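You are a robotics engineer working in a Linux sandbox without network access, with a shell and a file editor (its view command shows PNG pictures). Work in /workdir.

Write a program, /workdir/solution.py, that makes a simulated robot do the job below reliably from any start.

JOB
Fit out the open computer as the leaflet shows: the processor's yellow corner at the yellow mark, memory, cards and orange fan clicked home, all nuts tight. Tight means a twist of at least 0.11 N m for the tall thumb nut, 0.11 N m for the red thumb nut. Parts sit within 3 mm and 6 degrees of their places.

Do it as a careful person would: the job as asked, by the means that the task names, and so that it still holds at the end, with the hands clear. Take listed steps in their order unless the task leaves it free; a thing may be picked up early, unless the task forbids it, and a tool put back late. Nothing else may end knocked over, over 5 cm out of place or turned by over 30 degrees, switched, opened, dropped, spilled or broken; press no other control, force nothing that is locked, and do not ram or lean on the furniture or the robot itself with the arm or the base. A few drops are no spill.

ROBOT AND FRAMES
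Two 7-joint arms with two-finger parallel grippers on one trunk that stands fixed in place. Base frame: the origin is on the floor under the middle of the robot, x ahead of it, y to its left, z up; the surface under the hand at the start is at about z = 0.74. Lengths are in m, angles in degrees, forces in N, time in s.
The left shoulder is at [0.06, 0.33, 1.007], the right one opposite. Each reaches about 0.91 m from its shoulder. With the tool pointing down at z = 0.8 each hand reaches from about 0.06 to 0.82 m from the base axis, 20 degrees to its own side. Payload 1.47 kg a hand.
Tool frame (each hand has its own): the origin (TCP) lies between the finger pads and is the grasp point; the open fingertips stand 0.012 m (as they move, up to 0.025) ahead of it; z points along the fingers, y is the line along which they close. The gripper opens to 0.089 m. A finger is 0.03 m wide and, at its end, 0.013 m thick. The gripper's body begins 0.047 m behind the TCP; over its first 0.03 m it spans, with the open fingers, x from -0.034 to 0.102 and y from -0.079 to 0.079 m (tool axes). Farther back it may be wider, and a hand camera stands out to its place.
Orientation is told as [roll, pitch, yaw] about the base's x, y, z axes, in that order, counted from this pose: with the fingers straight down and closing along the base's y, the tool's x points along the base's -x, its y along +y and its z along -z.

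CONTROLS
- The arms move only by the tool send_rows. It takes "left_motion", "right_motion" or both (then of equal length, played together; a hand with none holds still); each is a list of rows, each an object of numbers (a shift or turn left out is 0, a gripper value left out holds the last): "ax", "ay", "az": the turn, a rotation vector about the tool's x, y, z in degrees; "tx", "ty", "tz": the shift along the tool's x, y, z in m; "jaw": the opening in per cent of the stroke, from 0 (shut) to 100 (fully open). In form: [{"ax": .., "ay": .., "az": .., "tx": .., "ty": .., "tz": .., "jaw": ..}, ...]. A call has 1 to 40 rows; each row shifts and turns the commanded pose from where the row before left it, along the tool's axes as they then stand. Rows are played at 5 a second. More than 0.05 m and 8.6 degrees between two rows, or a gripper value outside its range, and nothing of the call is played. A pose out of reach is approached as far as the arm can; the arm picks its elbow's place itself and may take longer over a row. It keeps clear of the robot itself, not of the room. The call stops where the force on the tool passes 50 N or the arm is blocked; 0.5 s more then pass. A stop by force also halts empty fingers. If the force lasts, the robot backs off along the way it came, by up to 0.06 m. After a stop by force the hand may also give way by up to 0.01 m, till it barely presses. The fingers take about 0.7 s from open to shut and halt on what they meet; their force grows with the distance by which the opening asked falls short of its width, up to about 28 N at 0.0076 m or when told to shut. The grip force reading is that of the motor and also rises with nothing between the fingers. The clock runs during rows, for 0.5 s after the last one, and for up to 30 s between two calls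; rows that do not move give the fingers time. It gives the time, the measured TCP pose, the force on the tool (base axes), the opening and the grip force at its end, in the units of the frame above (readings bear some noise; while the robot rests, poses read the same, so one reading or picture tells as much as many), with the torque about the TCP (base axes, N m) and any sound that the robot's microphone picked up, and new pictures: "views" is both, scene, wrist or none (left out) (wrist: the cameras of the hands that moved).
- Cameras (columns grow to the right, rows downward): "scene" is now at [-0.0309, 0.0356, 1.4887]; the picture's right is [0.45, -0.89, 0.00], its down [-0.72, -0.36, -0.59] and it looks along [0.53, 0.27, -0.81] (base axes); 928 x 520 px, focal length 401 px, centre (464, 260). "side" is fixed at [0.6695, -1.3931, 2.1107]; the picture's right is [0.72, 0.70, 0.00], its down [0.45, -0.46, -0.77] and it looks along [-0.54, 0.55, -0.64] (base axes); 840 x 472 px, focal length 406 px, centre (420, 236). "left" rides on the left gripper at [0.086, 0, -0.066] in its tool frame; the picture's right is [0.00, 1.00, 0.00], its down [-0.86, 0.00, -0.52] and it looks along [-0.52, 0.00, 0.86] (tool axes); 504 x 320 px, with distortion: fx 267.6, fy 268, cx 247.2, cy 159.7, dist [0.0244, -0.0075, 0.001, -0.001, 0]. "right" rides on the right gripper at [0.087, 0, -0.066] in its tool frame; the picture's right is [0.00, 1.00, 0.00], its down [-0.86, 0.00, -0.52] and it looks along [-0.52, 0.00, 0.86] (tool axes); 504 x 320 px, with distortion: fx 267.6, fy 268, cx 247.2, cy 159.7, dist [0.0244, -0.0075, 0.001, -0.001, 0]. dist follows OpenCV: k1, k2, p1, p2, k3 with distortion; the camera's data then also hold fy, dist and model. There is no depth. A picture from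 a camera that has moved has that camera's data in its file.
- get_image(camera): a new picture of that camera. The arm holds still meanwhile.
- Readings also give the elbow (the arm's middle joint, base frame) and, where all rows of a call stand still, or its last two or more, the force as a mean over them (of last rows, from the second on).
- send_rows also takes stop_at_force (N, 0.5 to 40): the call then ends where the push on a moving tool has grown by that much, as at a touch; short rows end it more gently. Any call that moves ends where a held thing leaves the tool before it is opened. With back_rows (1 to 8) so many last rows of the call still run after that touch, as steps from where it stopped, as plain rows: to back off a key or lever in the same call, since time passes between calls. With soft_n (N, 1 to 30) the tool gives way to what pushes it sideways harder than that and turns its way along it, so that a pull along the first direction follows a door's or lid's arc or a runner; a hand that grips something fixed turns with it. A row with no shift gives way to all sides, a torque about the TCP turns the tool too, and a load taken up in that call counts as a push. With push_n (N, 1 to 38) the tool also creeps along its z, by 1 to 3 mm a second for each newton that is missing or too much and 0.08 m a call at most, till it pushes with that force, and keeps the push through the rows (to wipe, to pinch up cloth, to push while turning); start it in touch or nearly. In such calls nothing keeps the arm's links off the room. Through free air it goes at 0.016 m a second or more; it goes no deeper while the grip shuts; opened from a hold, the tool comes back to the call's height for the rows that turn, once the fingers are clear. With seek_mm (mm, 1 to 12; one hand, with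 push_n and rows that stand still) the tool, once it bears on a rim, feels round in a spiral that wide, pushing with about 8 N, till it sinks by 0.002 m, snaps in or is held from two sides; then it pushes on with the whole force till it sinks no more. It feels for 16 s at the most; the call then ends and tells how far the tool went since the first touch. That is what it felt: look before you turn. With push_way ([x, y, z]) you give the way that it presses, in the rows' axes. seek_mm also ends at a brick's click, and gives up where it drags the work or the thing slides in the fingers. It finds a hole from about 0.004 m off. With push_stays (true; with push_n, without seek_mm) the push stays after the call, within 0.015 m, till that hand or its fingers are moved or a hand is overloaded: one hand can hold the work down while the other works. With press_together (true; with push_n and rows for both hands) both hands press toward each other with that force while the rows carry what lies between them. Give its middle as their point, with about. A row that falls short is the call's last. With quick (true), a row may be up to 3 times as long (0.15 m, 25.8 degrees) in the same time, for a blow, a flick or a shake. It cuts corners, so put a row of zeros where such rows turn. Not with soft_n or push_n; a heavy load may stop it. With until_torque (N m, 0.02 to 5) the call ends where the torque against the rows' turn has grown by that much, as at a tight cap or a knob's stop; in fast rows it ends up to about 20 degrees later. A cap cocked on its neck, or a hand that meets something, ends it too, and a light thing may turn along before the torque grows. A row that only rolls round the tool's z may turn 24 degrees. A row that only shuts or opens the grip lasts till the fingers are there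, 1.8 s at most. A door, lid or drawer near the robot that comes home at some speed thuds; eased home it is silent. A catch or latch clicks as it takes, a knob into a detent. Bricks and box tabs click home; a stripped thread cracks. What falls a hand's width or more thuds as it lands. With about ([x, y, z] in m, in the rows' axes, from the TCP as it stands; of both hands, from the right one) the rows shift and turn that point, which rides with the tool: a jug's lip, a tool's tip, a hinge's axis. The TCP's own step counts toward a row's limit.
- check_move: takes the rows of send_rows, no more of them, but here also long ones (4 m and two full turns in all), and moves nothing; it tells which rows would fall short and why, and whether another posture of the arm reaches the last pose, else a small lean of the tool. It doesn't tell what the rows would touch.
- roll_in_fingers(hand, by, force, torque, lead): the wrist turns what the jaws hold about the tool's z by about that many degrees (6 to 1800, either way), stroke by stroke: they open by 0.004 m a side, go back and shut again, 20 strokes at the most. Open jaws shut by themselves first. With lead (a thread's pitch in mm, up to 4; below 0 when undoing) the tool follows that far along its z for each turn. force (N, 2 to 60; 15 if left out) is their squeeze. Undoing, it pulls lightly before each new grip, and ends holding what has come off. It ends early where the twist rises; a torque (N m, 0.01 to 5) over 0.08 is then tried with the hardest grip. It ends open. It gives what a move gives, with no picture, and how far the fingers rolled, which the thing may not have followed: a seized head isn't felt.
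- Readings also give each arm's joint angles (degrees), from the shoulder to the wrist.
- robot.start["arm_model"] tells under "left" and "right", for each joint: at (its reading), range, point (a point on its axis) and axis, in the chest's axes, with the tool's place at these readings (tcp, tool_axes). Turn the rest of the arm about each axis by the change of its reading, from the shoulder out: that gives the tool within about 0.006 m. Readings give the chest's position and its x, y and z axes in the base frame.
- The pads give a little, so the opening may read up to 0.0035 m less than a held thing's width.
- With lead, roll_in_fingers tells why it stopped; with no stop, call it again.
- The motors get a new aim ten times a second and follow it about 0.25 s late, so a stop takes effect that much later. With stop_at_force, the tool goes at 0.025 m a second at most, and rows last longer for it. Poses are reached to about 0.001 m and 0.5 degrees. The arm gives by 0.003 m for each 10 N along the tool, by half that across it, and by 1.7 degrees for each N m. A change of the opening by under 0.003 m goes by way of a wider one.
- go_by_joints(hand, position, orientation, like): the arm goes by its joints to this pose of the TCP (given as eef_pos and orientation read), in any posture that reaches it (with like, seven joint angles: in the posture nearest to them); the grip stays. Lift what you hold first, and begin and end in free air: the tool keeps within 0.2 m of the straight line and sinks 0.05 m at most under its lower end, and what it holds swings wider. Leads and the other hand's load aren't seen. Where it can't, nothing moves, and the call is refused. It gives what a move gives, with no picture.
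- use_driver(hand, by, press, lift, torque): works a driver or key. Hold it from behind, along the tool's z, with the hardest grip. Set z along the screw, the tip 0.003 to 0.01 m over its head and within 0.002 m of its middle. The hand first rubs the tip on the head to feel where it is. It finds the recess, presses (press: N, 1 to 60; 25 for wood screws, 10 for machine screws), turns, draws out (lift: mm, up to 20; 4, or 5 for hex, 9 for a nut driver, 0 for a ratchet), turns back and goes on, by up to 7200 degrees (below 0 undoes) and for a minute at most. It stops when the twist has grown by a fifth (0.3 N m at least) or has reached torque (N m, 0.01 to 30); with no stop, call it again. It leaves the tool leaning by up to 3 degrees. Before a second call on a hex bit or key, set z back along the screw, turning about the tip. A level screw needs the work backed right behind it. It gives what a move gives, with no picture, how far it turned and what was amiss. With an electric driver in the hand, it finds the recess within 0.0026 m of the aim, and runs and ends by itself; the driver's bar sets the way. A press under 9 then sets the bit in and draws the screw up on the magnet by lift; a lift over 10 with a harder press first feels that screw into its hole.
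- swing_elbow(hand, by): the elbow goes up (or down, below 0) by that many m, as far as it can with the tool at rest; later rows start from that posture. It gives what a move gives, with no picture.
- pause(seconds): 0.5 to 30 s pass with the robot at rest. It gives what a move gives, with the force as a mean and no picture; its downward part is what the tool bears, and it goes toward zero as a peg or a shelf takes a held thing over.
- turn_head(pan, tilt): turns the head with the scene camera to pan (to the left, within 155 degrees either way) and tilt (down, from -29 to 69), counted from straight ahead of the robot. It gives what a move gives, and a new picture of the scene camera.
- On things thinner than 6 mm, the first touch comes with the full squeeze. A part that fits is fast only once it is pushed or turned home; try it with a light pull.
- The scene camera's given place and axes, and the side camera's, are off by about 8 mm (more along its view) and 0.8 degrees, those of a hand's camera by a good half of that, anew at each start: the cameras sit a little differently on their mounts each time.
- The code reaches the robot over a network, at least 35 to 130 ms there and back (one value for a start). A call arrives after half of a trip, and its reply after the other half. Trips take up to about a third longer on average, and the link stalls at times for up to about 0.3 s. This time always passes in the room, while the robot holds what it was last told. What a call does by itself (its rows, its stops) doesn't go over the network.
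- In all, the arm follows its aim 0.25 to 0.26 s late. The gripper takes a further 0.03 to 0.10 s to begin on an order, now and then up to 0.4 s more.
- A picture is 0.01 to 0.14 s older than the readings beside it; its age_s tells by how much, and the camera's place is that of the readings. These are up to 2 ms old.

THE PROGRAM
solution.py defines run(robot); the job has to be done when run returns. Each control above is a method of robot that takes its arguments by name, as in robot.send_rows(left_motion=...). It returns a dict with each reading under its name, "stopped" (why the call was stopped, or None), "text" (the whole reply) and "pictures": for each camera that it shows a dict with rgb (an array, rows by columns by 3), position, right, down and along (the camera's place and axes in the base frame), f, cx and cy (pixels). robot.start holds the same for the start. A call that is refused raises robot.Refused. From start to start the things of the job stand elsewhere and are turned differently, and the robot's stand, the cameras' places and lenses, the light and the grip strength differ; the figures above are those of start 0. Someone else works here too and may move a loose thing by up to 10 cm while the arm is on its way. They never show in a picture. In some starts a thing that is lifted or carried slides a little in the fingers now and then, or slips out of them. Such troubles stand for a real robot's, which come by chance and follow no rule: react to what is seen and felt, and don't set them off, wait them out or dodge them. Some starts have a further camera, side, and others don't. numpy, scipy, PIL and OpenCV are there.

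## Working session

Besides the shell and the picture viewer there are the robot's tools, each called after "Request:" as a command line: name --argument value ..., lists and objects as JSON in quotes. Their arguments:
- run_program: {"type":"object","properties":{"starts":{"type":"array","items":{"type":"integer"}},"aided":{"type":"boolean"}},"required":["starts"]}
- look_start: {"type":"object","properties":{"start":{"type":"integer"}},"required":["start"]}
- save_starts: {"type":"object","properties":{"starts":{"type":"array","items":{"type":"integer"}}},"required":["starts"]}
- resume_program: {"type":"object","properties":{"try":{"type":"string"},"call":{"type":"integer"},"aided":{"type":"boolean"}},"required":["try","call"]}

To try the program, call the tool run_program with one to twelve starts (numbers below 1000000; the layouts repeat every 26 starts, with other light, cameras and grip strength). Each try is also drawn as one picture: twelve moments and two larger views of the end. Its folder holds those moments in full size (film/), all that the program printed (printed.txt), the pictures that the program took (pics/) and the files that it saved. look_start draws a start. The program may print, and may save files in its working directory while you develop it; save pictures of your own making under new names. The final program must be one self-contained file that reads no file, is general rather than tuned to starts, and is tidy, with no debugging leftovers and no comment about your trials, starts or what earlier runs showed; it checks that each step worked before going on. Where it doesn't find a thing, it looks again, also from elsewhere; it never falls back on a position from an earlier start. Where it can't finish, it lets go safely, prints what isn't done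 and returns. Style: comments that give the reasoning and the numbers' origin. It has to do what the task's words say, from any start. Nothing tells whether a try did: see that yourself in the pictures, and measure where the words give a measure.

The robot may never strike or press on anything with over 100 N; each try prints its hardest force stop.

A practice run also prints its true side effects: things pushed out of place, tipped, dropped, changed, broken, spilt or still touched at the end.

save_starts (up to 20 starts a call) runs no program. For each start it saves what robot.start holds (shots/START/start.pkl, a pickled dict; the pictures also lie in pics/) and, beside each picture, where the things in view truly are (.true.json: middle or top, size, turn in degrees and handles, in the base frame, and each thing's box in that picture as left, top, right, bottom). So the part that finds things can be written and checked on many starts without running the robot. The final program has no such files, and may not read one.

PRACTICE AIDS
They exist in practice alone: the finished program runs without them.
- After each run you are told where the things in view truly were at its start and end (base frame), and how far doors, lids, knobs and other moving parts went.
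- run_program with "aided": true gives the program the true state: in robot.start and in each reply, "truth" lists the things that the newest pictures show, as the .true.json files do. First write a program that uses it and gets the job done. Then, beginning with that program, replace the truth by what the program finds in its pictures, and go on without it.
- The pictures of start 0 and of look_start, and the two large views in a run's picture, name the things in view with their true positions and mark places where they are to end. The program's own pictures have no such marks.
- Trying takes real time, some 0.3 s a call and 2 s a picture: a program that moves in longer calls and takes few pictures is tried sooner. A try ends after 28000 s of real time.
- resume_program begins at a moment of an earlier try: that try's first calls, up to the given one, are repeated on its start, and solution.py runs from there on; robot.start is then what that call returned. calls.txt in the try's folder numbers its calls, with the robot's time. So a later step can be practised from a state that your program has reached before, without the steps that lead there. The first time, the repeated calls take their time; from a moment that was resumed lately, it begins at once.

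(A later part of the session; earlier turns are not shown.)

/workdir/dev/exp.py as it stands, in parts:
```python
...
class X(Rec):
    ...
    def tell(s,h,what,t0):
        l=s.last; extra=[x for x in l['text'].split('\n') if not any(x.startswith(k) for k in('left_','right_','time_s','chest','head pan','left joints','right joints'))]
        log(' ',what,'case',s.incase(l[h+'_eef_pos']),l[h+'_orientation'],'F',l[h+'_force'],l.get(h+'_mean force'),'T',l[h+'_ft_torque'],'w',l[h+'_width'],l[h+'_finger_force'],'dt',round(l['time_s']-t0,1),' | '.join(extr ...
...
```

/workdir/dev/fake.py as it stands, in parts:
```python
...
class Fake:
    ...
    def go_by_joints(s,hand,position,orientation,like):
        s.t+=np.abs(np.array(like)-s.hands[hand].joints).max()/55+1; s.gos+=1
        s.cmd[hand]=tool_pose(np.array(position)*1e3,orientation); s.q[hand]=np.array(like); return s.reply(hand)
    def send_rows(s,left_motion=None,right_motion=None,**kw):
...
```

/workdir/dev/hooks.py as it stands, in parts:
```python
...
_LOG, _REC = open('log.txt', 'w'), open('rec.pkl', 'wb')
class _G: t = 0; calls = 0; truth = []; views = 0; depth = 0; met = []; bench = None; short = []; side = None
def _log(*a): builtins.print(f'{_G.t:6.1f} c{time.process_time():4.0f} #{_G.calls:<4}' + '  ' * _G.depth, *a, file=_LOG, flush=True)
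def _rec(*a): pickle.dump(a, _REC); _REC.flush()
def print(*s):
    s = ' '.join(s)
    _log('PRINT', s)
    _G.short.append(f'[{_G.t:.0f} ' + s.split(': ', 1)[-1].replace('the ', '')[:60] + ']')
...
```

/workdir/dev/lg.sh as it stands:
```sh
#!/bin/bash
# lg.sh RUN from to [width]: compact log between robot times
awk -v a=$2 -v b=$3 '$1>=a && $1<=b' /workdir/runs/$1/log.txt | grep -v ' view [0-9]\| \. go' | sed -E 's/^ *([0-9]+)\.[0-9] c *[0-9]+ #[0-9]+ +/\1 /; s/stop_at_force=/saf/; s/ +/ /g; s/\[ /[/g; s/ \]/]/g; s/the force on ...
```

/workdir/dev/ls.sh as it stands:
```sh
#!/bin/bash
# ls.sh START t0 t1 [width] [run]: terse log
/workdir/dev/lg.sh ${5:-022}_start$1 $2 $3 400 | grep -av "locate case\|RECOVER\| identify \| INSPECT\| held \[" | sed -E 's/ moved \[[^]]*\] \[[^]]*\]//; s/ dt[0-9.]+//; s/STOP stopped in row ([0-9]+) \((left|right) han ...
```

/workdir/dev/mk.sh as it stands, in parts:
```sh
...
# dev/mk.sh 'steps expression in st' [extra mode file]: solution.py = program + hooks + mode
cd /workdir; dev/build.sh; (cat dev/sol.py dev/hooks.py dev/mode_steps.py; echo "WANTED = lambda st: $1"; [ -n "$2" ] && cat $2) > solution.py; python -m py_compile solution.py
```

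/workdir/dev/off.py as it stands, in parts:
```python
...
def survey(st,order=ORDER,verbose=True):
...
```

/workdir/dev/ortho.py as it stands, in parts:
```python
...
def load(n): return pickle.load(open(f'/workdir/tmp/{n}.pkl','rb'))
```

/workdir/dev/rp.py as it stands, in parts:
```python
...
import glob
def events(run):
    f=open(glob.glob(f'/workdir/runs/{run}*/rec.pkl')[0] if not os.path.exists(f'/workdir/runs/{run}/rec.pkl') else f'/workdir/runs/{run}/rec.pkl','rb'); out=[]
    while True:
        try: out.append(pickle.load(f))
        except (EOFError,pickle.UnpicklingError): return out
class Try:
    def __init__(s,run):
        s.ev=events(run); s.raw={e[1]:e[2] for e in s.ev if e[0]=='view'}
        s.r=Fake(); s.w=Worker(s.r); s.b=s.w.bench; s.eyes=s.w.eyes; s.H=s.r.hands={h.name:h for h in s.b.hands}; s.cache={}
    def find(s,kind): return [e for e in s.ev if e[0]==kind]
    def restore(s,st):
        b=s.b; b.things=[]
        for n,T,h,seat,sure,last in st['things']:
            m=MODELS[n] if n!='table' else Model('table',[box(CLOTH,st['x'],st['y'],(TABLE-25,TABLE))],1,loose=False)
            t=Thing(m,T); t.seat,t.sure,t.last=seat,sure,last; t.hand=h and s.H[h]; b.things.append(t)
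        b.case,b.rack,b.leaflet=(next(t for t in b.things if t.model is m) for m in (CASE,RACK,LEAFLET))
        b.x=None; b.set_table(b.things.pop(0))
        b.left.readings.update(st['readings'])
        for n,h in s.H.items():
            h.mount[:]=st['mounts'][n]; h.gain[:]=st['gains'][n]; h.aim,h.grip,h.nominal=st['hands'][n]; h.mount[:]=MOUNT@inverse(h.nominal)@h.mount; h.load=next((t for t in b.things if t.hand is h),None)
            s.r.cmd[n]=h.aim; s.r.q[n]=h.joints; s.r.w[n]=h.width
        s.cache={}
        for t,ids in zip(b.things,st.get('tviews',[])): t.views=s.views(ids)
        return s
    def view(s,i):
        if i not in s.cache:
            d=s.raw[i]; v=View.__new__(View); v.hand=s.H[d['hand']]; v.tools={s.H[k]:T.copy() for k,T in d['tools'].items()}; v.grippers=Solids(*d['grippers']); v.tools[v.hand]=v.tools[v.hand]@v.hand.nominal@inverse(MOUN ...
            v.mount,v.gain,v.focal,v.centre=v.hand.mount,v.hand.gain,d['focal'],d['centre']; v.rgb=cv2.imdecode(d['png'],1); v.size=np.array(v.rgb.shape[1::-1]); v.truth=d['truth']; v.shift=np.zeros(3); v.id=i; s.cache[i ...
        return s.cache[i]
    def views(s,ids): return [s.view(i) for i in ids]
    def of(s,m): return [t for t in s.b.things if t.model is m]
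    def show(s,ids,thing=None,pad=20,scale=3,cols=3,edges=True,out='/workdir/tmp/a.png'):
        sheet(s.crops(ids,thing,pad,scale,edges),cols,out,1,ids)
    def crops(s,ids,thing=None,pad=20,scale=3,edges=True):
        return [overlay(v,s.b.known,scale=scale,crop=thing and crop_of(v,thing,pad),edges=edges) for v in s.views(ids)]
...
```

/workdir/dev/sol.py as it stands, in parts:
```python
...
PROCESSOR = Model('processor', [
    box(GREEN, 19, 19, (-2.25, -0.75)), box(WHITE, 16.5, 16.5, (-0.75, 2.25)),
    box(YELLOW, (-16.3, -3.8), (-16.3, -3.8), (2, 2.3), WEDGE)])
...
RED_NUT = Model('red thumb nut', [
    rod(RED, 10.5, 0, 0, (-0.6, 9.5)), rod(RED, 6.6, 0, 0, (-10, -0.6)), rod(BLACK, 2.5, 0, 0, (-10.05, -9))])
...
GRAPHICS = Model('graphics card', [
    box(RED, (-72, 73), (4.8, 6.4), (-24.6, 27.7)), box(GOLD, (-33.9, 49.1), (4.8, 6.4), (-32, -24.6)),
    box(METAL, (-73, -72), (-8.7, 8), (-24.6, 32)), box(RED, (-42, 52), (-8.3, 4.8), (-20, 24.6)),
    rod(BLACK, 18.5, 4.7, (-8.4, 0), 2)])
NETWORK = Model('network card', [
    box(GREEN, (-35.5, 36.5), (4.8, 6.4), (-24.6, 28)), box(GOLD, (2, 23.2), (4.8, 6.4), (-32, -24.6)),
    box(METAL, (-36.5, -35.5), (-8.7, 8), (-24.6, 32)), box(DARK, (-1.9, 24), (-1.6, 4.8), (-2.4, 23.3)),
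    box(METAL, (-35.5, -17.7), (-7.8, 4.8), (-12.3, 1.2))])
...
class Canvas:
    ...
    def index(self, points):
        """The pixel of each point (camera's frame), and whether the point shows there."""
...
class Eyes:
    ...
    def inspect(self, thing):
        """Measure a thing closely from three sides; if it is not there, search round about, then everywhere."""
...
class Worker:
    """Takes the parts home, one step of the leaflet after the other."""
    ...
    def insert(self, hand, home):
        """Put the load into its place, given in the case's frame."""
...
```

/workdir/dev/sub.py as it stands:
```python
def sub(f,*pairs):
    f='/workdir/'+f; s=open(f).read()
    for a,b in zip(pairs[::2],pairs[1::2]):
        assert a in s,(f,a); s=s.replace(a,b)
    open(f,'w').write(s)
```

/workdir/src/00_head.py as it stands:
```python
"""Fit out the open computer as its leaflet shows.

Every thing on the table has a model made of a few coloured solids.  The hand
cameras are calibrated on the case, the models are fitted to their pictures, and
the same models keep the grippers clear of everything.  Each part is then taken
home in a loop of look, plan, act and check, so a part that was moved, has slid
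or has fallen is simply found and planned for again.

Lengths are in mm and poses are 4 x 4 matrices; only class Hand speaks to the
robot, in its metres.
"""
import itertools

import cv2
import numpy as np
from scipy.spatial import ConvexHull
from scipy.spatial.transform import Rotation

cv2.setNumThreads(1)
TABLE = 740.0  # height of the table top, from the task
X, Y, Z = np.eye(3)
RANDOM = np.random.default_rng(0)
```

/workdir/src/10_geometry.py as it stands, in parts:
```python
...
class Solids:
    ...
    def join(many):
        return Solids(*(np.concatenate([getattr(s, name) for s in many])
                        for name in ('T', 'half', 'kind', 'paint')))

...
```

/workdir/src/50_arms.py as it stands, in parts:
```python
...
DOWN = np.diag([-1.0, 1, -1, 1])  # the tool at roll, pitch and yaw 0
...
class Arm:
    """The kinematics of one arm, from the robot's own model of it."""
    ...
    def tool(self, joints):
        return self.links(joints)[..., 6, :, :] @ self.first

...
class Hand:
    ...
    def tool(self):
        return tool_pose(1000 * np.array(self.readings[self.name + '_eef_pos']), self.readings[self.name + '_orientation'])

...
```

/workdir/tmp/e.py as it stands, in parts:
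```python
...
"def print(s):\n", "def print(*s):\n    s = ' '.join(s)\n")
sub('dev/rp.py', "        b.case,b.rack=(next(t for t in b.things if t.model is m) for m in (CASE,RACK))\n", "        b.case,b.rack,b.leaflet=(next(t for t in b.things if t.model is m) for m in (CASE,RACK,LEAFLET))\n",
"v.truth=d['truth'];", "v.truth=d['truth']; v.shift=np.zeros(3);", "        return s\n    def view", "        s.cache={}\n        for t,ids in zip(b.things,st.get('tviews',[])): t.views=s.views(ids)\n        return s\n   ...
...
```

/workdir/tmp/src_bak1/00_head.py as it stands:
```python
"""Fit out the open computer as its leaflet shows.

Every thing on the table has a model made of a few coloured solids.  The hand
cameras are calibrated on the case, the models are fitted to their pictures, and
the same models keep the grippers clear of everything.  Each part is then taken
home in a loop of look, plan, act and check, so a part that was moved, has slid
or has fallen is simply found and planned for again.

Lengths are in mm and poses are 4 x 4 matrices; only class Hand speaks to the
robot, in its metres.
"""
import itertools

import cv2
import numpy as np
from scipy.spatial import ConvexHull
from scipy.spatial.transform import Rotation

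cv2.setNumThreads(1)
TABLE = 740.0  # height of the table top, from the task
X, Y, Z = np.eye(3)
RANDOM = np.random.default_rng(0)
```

Request:
run_program --starts '[356]'

```text
start 356: the program ran to its end; ended at 30 s after 18 calls; force stops 0; side effects: pc tall1 is still touched; picture: runs/024_start356/film.png
truly, at the start (base frame, m): open computer case middle [0.445, 0.284, 0.787], turned 90.0 degrees; processor middle [0.724, -0.05, 0.742], turned -35.0 degrees; heat sink middle [0.486, 0.051, 0.757], turned 17.0 degrees; disk drive middle [0.555, 0.559, 0.787], turned -94.0 degrees; disk drive middle [0.597, 0.556, 0.787], turned -94.0 degrees; disk drive middle [0.639, 0.553, 0.787], turned -94.0 degrees; clamp bar middle [0.553, 0.728, 0.745], turned -151.0 degrees; case fan middle [0.336, 0.084, 0.77], turned 89.0 degrees; case fan middle [0.333, 0.016, 0.77], turned -163.0 degrees; power supply middle [0.421, -0.095, 0.781], turned -79.0 degrees; tall thumb nut middle [0.616, 0.166, 0.763], turned -115.0 degrees; tall thumb nut middle [0.796, 0.141, 0.763], turned 77.0 degrees; orange fan middle [0.586, -0.046, 0.749], turned -81.0 degrees; memory stick middle [0.388, 0.569, 0.768], turned -4.0 degrees; memory stick middle [0.43, 0.567, 0.768], turned -4.0 degrees; graphics card middle [0.528, 0.661, 0.753], turned 176.0 degrees
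truly, at the end (base frame, m): open computer case middle [0.445, 0.284, 0.787], turned 90.0 degrees; processor middle [0.724, -0.05, 0.742], turned -35.0 degrees; heat sink middle [0.486, 0.051, 0.757], turned 17.0 degrees; disk drive middle [0.555, 0.559, 0.787], turned -94.0 degrees; disk drive middle [0.597, 0.556, 0.787], turned -94.0 degrees; disk drive middle [0.639, 0.553, 0.787], turned -94.0 degrees; clamp bar middle [0.553, 0.728, 0.745], turned -151.0 degrees; case fan middle [0.336, 0.084, 0.77], turned 89.0 degrees; case fan middle [0.333, 0.016, 0.77], turned -163.0 degrees; power supply middle [0.421, -0.095, 0.781], turned -79.0 degrees; tall thumb nut middle [0.616, 0.166, 0.763], turned -115.0 degrees; tall thumb nut middle [0.784, 0.156, 0.952], turned 80.0 degrees; orange fan middle [0.586, -0.046, 0.749], turned -81.0 degrees; memory stick middle [0.388, 0.569, 0.768], turned -4.0 degrees; memory stick middle [0.43, 0.567, 0.768], turned -4.0 degrees; graphics card middle [0.528, 0.661, 0.753], turned 176.0 degrees
ok (300, -350, 1150) (0, 0, 90) [-82, -62, 30, 119, 30, 116, 38] 4.1
ok (600, 250, 1000) (0, 0, 41) [-6, 14, 17, 94, -4, 72, -128] 10.1
ok (750.6, 104.2, 893.1) (0, -30, 38) [16, 48, 15, 66, -44, 60, -96] 12.9
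0.0177
ok (778, 152, 992) (0, -31, 41) [20, 47, 4, 52, -32, 69, -109] 22.7
REF (639.7, 77.1, 969.5) (3.6, 8.4, 146.2) it found no way ther
REF (639.7, 77.1, 969.5) (3.6, 8.4, 146.2) it found no way ther
ok (639.7, 77.1, 969.5) (0, 0, 41) [21, 34, 4, 70, -2, 76, -114] 24.6
ok (778, 152, 992) (0, -31, 41) [22, 47, 0, 52, -29, 69, -110] 26.0
ok (639.7, 77.1, 969.5) (0, -31, 41) [38, 25, -6, 90, -32, 60, -92] 27.6
ok (778, 152, 992) (0, -31, 41) [22, 47, 0, 52, -29, 68, -110] 29.1
REF (778, 152, 992) (0, 31, -139) it found no way ther
REF (700, 120, 980) (0, -10, 90) it found no way ther
REF (523.6, 42.4, 926.3) (-0.1, -32.5, -95) it found no way ther
REF (523.6, 42.4, 926.3) (-0.1, -32.5, -95) it found no way ther
```

```bash
cd /workdir; cat src/00_head.py src/10_geometry.py src/20_models.py src/50_arms.py > solution.py; cat >> solution.py <<'E'
def run(robot):
    def go(p,o,like,hand='left'):
        try:
            r=robot.go_by_joints(hand=hand,position=[x/1000 for x in p],orientation=list(o),**({'like':list(like)} if like else {}))
            print('ok',np.round(p),np.round(r[hand+'_joint angles']).astype(int).tolist(),round(r['time_s'],1)); return True
        except robot.Refused as e: print('REF',np.round(p),np.round(o),str(e)[:20]); return False
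    arm=Arm(robot.start,'left')
    def goq(q):
        T=arm.tool(q); return go(T[:3,3].tolist(),Rotation.from_matrix((T@DOWN)[:3,:3]).as_euler('xyz',degrees=True).tolist(),q.tolist())
    go((300,-350,1150),(0,0,90),None,'right')
    go((600,250,1000),(0,0,41),(10,25,0,85,0,65,-110))
    robot.send_rows(left_motion=[{'jaw':37}])
    go((750.6,104.2,893.1),(0,-30,38),(20,50,2,53,-31,75,-109))
    robot.send_rows(left_motion=[{'tz':.0105}]*10,stop_at_force=4)
    r=robot.send_rows(left_motion=[{'jaw':0}]); print(r['left_width'])
    robot.send_rows(left_motion=[{'tx':-.00627,'tz':-.01086}]*10)
    A=((778,152,992),(0,-31,41),(20,41,2,53,-31,75,-109))
    go(*A)
    a,b=np.array([20,47,4,52,-32,69,-109.]),np.array([22,11,0,115,41,51,81.])
    for k in range(1,9): goq(a+(b-a)*k/8)
    for k in (6,4,2,0,3,6): goq(a+(b-a)*k/8)
E
```

```text
(no output)
```

Request:
run_program --starts '[356]' --aided true

```text
start 356: the program ran to its end; ended at 45 s after 22 calls; force stops 0; side effects: pc tall1 is still touched; picture: runs/025_start356/film.png
truly, at the start (base frame, m): open computer case middle [0.445, 0.284, 0.787], turned 90.0 degrees; processor middle [0.724, -0.05, 0.742], turned -35.0 degrees; heat sink middle [0.486, 0.051, 0.757], turned 17.0 degrees; disk drive middle [0.555, 0.559, 0.787], turned -94.0 degrees; disk drive middle [0.597, 0.556, 0.787], turned -94.0 degrees; disk drive middle [0.639, 0.553, 0.787], turned -94.0 degrees; clamp bar middle [0.553, 0.728, 0.745], turned -151.0 degrees; case fan middle [0.336, 0.084, 0.77], turned 89.0 degrees; case fan middle [0.333, 0.016, 0.77], turned -163.0 degrees; power supply middle [0.421, -0.095, 0.781], turned -79.0 degrees; tall thumb nut middle [0.616, 0.166, 0.763],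 turned -115.0 degrees; tall thumb nut middle [0.796, 0.141, 0.763], turned 77.0 degrees; orange fan middle [0.586, -0.046, 0.749], turned -81.0 degrees; memory stick middle [0.388, 0.569, 0.768], turned -4.0 degrees; memory stick middle [0.43, 0.567, 0.768], turned -4.0 degrees; graphics card middle [0.528, 0.661, 0.753], turned 176.0 degrees
truly, at the end (base frame, m): open computer case middle [0.445, 0.284, 0.787], turned 90.0 degrees; processor middle [0.724, -0.05, 0.742], turned -35.0 degrees; heat sink middle [0.486, 0.051, 0.757], turned 17.0 degrees; disk drive middle [0.555, 0.559, 0.787], turned -94.0 degrees; disk drive middle [0.597, 0.556, 0.787], turned -94.0 degrees; disk drive middle [0.639, 0.553, 0.787], turned -94.0 degrees; clamp bar middle [0.553, 0.728, 0.745], turned -151.0 degrees; case fan middle [0.336, 0.084, 0.77], turned 89.0 degrees; case fan middle [0.333, 0.016, 0.77], turned -163.0 degrees; power supply middle [0.421, -0.095, 0.781], turned -79.0 degrees; tall thumb nut middle [0.616, 0.166, 0.763], turned -115.0 degrees; tall thumb nut middle [0.596, 0.04, 0.9], turned -110.0 degrees; orange fan middle [0.586, -0.046, 0.749], turned -81.0 degrees; memory stick middle [0.388, 0.569, 0.768], turned -4.0 degrees; memory stick middle [0.43, 0.567, 0.768], turned -4.0 degrees; graphics card middle [0.528, 0.661, 0.753], turned 176.0 degrees
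ok [ 300 -350 1150] [-82, -62, 30, 119, 30, 116, 38] 4.1
ok [ 600  250 1000] [-7, 14, 18, 94, -4, 72, -128] 10.1
ok [751. 104. 893.] [16, 48, 15, 67, -45, 60, -96] 12.9
0.0182
ok [778 152 992] [20, 47, 4, 52, -32, 69, -109] 22.7
ok [746. 123. 975.] [20, 43, 5, 59, -24, 68, -85] 24.0
ok [714. 102. 962.] [20, 38, 5, 67, -15, 65, -61] 25.4
ok [680.  83. 952.] [20, 34, 4, 76, -6, 62, -37] 26.6
ok [646.  68. 945.] [20, 29, 3, 83, 4, 60, -14] 28.0
ok [614.  56. 941.] [21, 25, 2, 91, 14, 58, 10] 29.3
ok [582.  47. 938.] [22, 20, 0, 99, 23, 56, 33] 30.6
ok [553.  41. 935.] [23, 15, -1, 107, 32, 53, 57] 31.9
ok [525.  40. 933.] [24, 11, -2, 115, 41, 51, 81] 33.2
ok [582.  47. 938.] [21, 20, 2, 99, 22, 55, 34] 35.0
ok [646.  68. 945.] [20, 29, 3, 83, 4, 60, -14] 36.8
ok [714. 102. 962.] [19, 38, 6, 67, -16, 66, -61] 38.6
ok [776. 146. 992.] [19, 47, 5, 52, -33, 69, -108] 40.3
ok [680.  83. 952.] [22, 33, 1, 76, -4, 62, -38] 43.0
ok [582.  47. 938.] [23, 20, -1, 99, 23, 56, 33] 45.3
```

```bash
cd /workdir; for s in 346 359 361 362 360; do echo == $s; grep -a "PRINT" runs/022_start$s/log.txt | sed -E 's/^ *([0-9]+)\.[0-9] c *[0-9]+ #[0-9]+ +PRINT /\1 /; s/the //g' | awk '{k=$0; sub(/^[0-9]+ /,"",k); if(k!=p) print; p=k}' | cut -c1-90 | head -24; done
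```

```text
== 346
379 processor: hand caught on something as it rose
431 processor: fingers did not shut on processor as they should
620 FAIL processor could not be put in
735 network card: there is no way to grip network card
782 FAIL network card could not be put in
== 359
361 processor: processor is nowhere to be seen
647 processor: there is no way to grip processor
670 FAIL processor could not be put in
783 network card: there is no way to grip network card
831 FAIL network card could not be put in
916 case fan: case fan slipped out of fingers
1013 case fan: case fan did not go in
1123 case fan: hand met something on its way to case fan
1156 case fan: case fan slipped out of fingers
1458 case fan: there is no free way for arm
1586 disk drive: disk drive slipped out of fingers
2089 red thumb nut: there is no way to grip red thumb nut
2134 FAIL red thumb nut could not be put in
== 361
231 processor: processor met something on its way down
299 FAIL processor could not be put in
299 memory stick: there is no place to put processor
299 FAIL memory stick could not be put in
299 memory stick: there is no place to put processor
299 FAIL memory stick could not be put in
299 network card: there is no place to put processor
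299 FAIL network card could not be put in
299 graphics card: there is no place to put processor
299 FAIL graphics card could not be put in
334 case fan: processor met something on its way down
567 case fan: case fan is nowhere to be seen
567 FAIL case fan could not be put in
666 case fan: case fan is nowhere to be seen
1078 FAIL case fan could not be put in
1372 red thumb nut: red thumb nut met something on its way down
== 362
235 heat sink: heat sink is not where it was
370 tall thumb nut: tall thumb nut did not catch its thread
712 tall thumb nut: fingers met something before they were round tall thumb nut
1071 orange fan: orange fan did not go in
1261 graphics card: there is no way to grip graphics card
1314 FAIL graphics card could not be put in
1498 disk drive: disk drive slipped out of fingers
1582 disk drive: there is no way to grip disk drive
1622 FAIL disk drive could not be put in
== 360
287 processor: processor met something on its way down
1020 memory stick: memory stick did not go in
1152 FAIL memory stick could not be put in
1333 graphics card: graphics card met something above its place
1692 red thumb nut: red thumb nut did not catch its thread
1866 red thumb nut: there is no way to grip red thumb nut
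2152 red thumb nut: red thumb nut stands otherwise than it did
2251 red thumb nut: red thumb nut did not catch its thread
2253 FAIL red thumb nut could not be put in
```

```bash
cd /workdir; ls tmp/w*.pkl | tr '\n' ' '; ls runs/022_start346 runs/022_start346/pics | head -20; dev/ls.sh 346 715 760 170 | head; dev/ls.sh 359 760 800 170 | head -6; dev/ls.sh 362 1240 1280 170 | head -6;  dev/ls.sh 362 1490 1600 170 | grep -a "search\|measure\|inspected\|PRINT" | head; cat dev/gap.py dev/world.py
```

```text
tmp/w0.pkl tmp/w1.pkl tmp/w10.pkl tmp/w1000.pkl tmp/w1001.pkl tmp/w1002.pkl tmp/w1004.pkl tmp/w1005.pkl tmp/w1007.pkl tmp/w1010.pkl tmp/w1012.pkl tmp/w1015.pkl tmp/w1017.pkl tmp/w1018.pkl tmp/w1021.pkl tmp/w11.pkl tmp/w12.pkl tmp/w13.pkl tmp/w15.pkl tmp/w16.pkl tmp/w17.pkl tmp/w18.pkl tmp/w2.pkl tmp/w21.pkl tmp/w4.pkl tmp/w5.pkl tmp/w6.pkl tmp/w7.pkl tmp/w9.pkl runs/022_start346:
calls.txt
film.png
log.txt
printed.txt
solution.py
735 measure network card [108, 109, 110] met 89 89 89 91 63 62 11 11 92 of 148 err [0 0 0] yaw -125/-125 tilt 96/96
735 inspected network card True err [0 0 0] yaw -125/-125 tilt 96/96
735 PRINT network card: there is no way to grip the network card
747 measure network card [111, 112, 113] met 90 90 89 86 57 53 8 7 95 of 141 err [0 0 0] yaw -125/-125 tilt 96/96
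747 inspected network card True err [0 0 0] yaw -125/-125 tilt 96/96
747 PRINT network card: there is no way to grip the network card
759 measure network card [114, 115, 116] met 84 86 84 59 58 6 6 63 92 of 133 err [1 0 0] yaw -125/-125 tilt 96/96
759 inspected network card True err [1 0 0] yaw -125/-125 tilt 96/96
759 PRINT network card: there is no way to grip the network card
783 measure processor [155, 156, 157] met 80 80 80 80 56 63 73 71 80 of 25 err [-115 835 2] yaw -157/136 tilt 180/0 BAD
783 inspected processor True err [-115 835 2] yaw -157/136 tilt 180/0 BAD
783 PRINT network card: there is no way to grip the network card
796 measure network card [158, 159, 160] met 60 59 49 51 4 4 60 42 65 of 134 err [0 -1 0] yaw -156/-158 tilt 86/90
796 inspected network card True err [0 -1 0] yaw -156/-158 tilt 86/90
796 PRINT network card: there is no way to grip the network card
1249 measure graphics card [133, 134, 135] met 70 69 70 69 51 51 12 12 96 of 301 err [0 1 1] yaw -150/-150 tilt 99/98
1249 inspected graphics card True err [0 1 1] yaw -150/-150 tilt 99/98
1261 measure disk drive [136, 137, 138] met 69 73 69 73 59 60 43 92 93 of 471 err [1 0 -1] yaw -82/-82 tilt 0/0
1261 inspected disk drive True err [1 0 -1] yaw -82/-82 tilt 0/0
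1261 PRINT graphics card: there is no way to grip the graphics card
1276 measure graphics card [139, 140, 141] met 84 82 84 82 66 66 7 8 97 of 274 err [0 0 1] yaw -150/-150 tilt 99/98
1498 PRINT disk drive: the disk drive slipped out of the fingers
1550 search disk drive like 1.36 met 0.65 gap 0 err [0 0 0] yaw -105/-105 tilt 90/90
1550 inspected disk drive False err [0 0 0] yaw -105/-105 tilt 90/90
1582 measure disk drive [189, 190, 191] met 53 57 53 57 11 7 57 57 55 of 557 err [0 0 0] yaw -105/-105 tilt 90/90
1582 inspected disk drive True err [0 0 0] yaw -105/-105 tilt 90/90
1582 PRINT disk drive: there is no way to grip the disk drive
1592 measure disk drive [192, 193, 194] met 54 51 54 51 16 15 52 53 55 of 540 err [0 0 0] yaw -105/-105 tilt 90/90
1592 inspected disk drive True err [0 0 0] yaw -105/-105 tilt 90/90
1592 PRINT disk drive: there is no way to grip the disk drive
"""gap.py LAYOUT MODEL: why the parts of a model cannot be gripped in a saved world"""
import sys; sys.path.insert(0,'/workdir/dev')
from rp import *
def load(st):
    r=Fake(); w=Worker(r); b=w.bench; r.hands={h.name:h for h in b.hands}
    table,W=world(st); b.set_table(table)
    for m,T in W:
        t=next((t for t in b.things if t.model is m and t.T is None),None)
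        if t and T is not None: t.T=T; freedom(t); t.T=upright(t); t.sure=True
    w.b=b; return w
if __name__=='__main__':
    for a in sys.argv[1:]:
        st,name=a.split(':'); w=load(int(st)); print('==',st,'table',w.b.x,w.b.y)
        for t in w.b.known:
            if t.model.name.startswith(name):
                p=Plan(w.b,t.model,dict(STEPS)[t.model]); p.allow_handover(); c=p.pick(t)[0]
                print('up',t.T[2,:3].round(2),'cost',round(c,1))
                if c>30: why(w,t)
"""save the surveyed world of recorded tries as tmp/w<layout>.pkl"""
import sys; sys.path.insert(0,'/workdir/dev')
from rp import *
for run in sys.argv[1:]:
    ev=events(run); st=int(run.split('start')[1]); S=[e[-1] for e in ev if e[0]=='surveyed']
    if not S: print(st,'no survey'); continue
    S=S[0]; later=[e[-1] for e in ev if e[0]!='view' and e[-1]['t']>=S['t']]; W=[]
    for i,(n,T,h,seat,sure,last) in enumerate(S['things']):
        if n=='table': continue
        for L in later:
            x=L['things'][i]
            if x[2] or x[3] is not None: break
            if x[1] is not None and (T is None or x[4]):
                T=x[1]
                if x[4]: break
        W.append((n,T))
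    c=np.array([[S['x'][0],S['y'][0],TABLE-25],[S['x'][1],S['y'][1],TABLE]])
    pickle.dump(dict(table=c,W=W),open(f'/workdir/tmp/w{st%26}.pkl','wb')); print(st,st%26,'lost',[n for n,T in W if T is None])ls: cannot access 'runs/022_start346/pics': No such file or directory
```

```bash
cd /workdir; cat dev/sub.py dev/mk.sh; python3 - <<'E'
import sys; sys.path.insert(0,'dev')
from sub import sub
sub('dev/hooks.py', "def _rec(*a): pickle.dump(a, _REC); _REC.flush()", """def _rec(*a):
    global _REC
    if _REC.tell() > 30e6: _G.part = getattr(_G, 'part', 0) + 1; _REC = open(f'rec{_G.part}.pkl', 'wb')
    pickle.dump(a, _REC); _REC.flush()""")
s=open('dev/rp.py').read()
a=s.index('def events'); b=s.index('class Try')
s=s[:a]+'''def events(run):
    d=f'/workdir/runs/{run}'; out=[]
    for name in sorted(glob.glob(d+'/rec*.pkl'),key=lambda n:(len(n),n)):
        f=open(name,'rb')
        while True:
            try: out.append(pickle.load(f))
            except (EOFError,pickle.UnpicklingError): break
    return out
'''+s[b:]
open('dev/rp.py','w').write(s)
E
cat > dev/mode_world.py <<'E'
def dev_run(robot):
    w = Worker(robot); w.eyes.survey()
    _G.short.append('lost:' + ','.join(t.model.name[:4] for t in w.bench.things if t.T is None))
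    for t in w.bench.things:
        if t.T is not None and not t.sure and t.model in (NETWORK, GRAPHICS, PROCESSOR, RED_NUT):
            try: w.eyes.inspect(t)
            except Mishap as m: print(str(m))
E
dev/mk.sh 'range(0)' dev/mode_world.py; tail -8 solution.py; df -h /workdir | tail -1; du -sh runs tmp shots; python3 dev/world.py 022_start356
```

```text
def sub(f,*pairs):
    f='/workdir/'+f; s=open(f).read()
    for a,b in zip(pairs[::2],pairs[1::2]):
        assert a in s,(f,a); s=s.replace(a,b)
    open(f,'w').write(s)
#!/bin/bash
# dev/mk.sh 'steps expression in st' [extra mode file]: solution.py = program + hooks + mode
cd /workdir; dev/build.sh; (cat dev/sol.py dev/hooks.py dev/mode_steps.py; echo "WANTED = lambda st: $1"; [ -n "$2" ] && cat $2) > solution.py; python -m py_compile solution.py
WANTED = lambda st: range(0)
def dev_run(robot):
    w = Worker(robot); w.eyes.survey()
    _G.short.append('lost:' + ','.join(t.model.name[:4] for t in w.bench.things if t.T is None))
    for t in w.bench.things:
        if t.T is not None and not t.sure and t.model in (NETWORK, GRAPHICS, PROCESSOR, RED_NUT):
            try: w.eyes.inspect(t)
            except Mishap as m: print(str(m))
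/dev/vda        252G  2.7G   79G   4% /
763M	runs
144M	tmp
269M	shots
356 18 lost []
```

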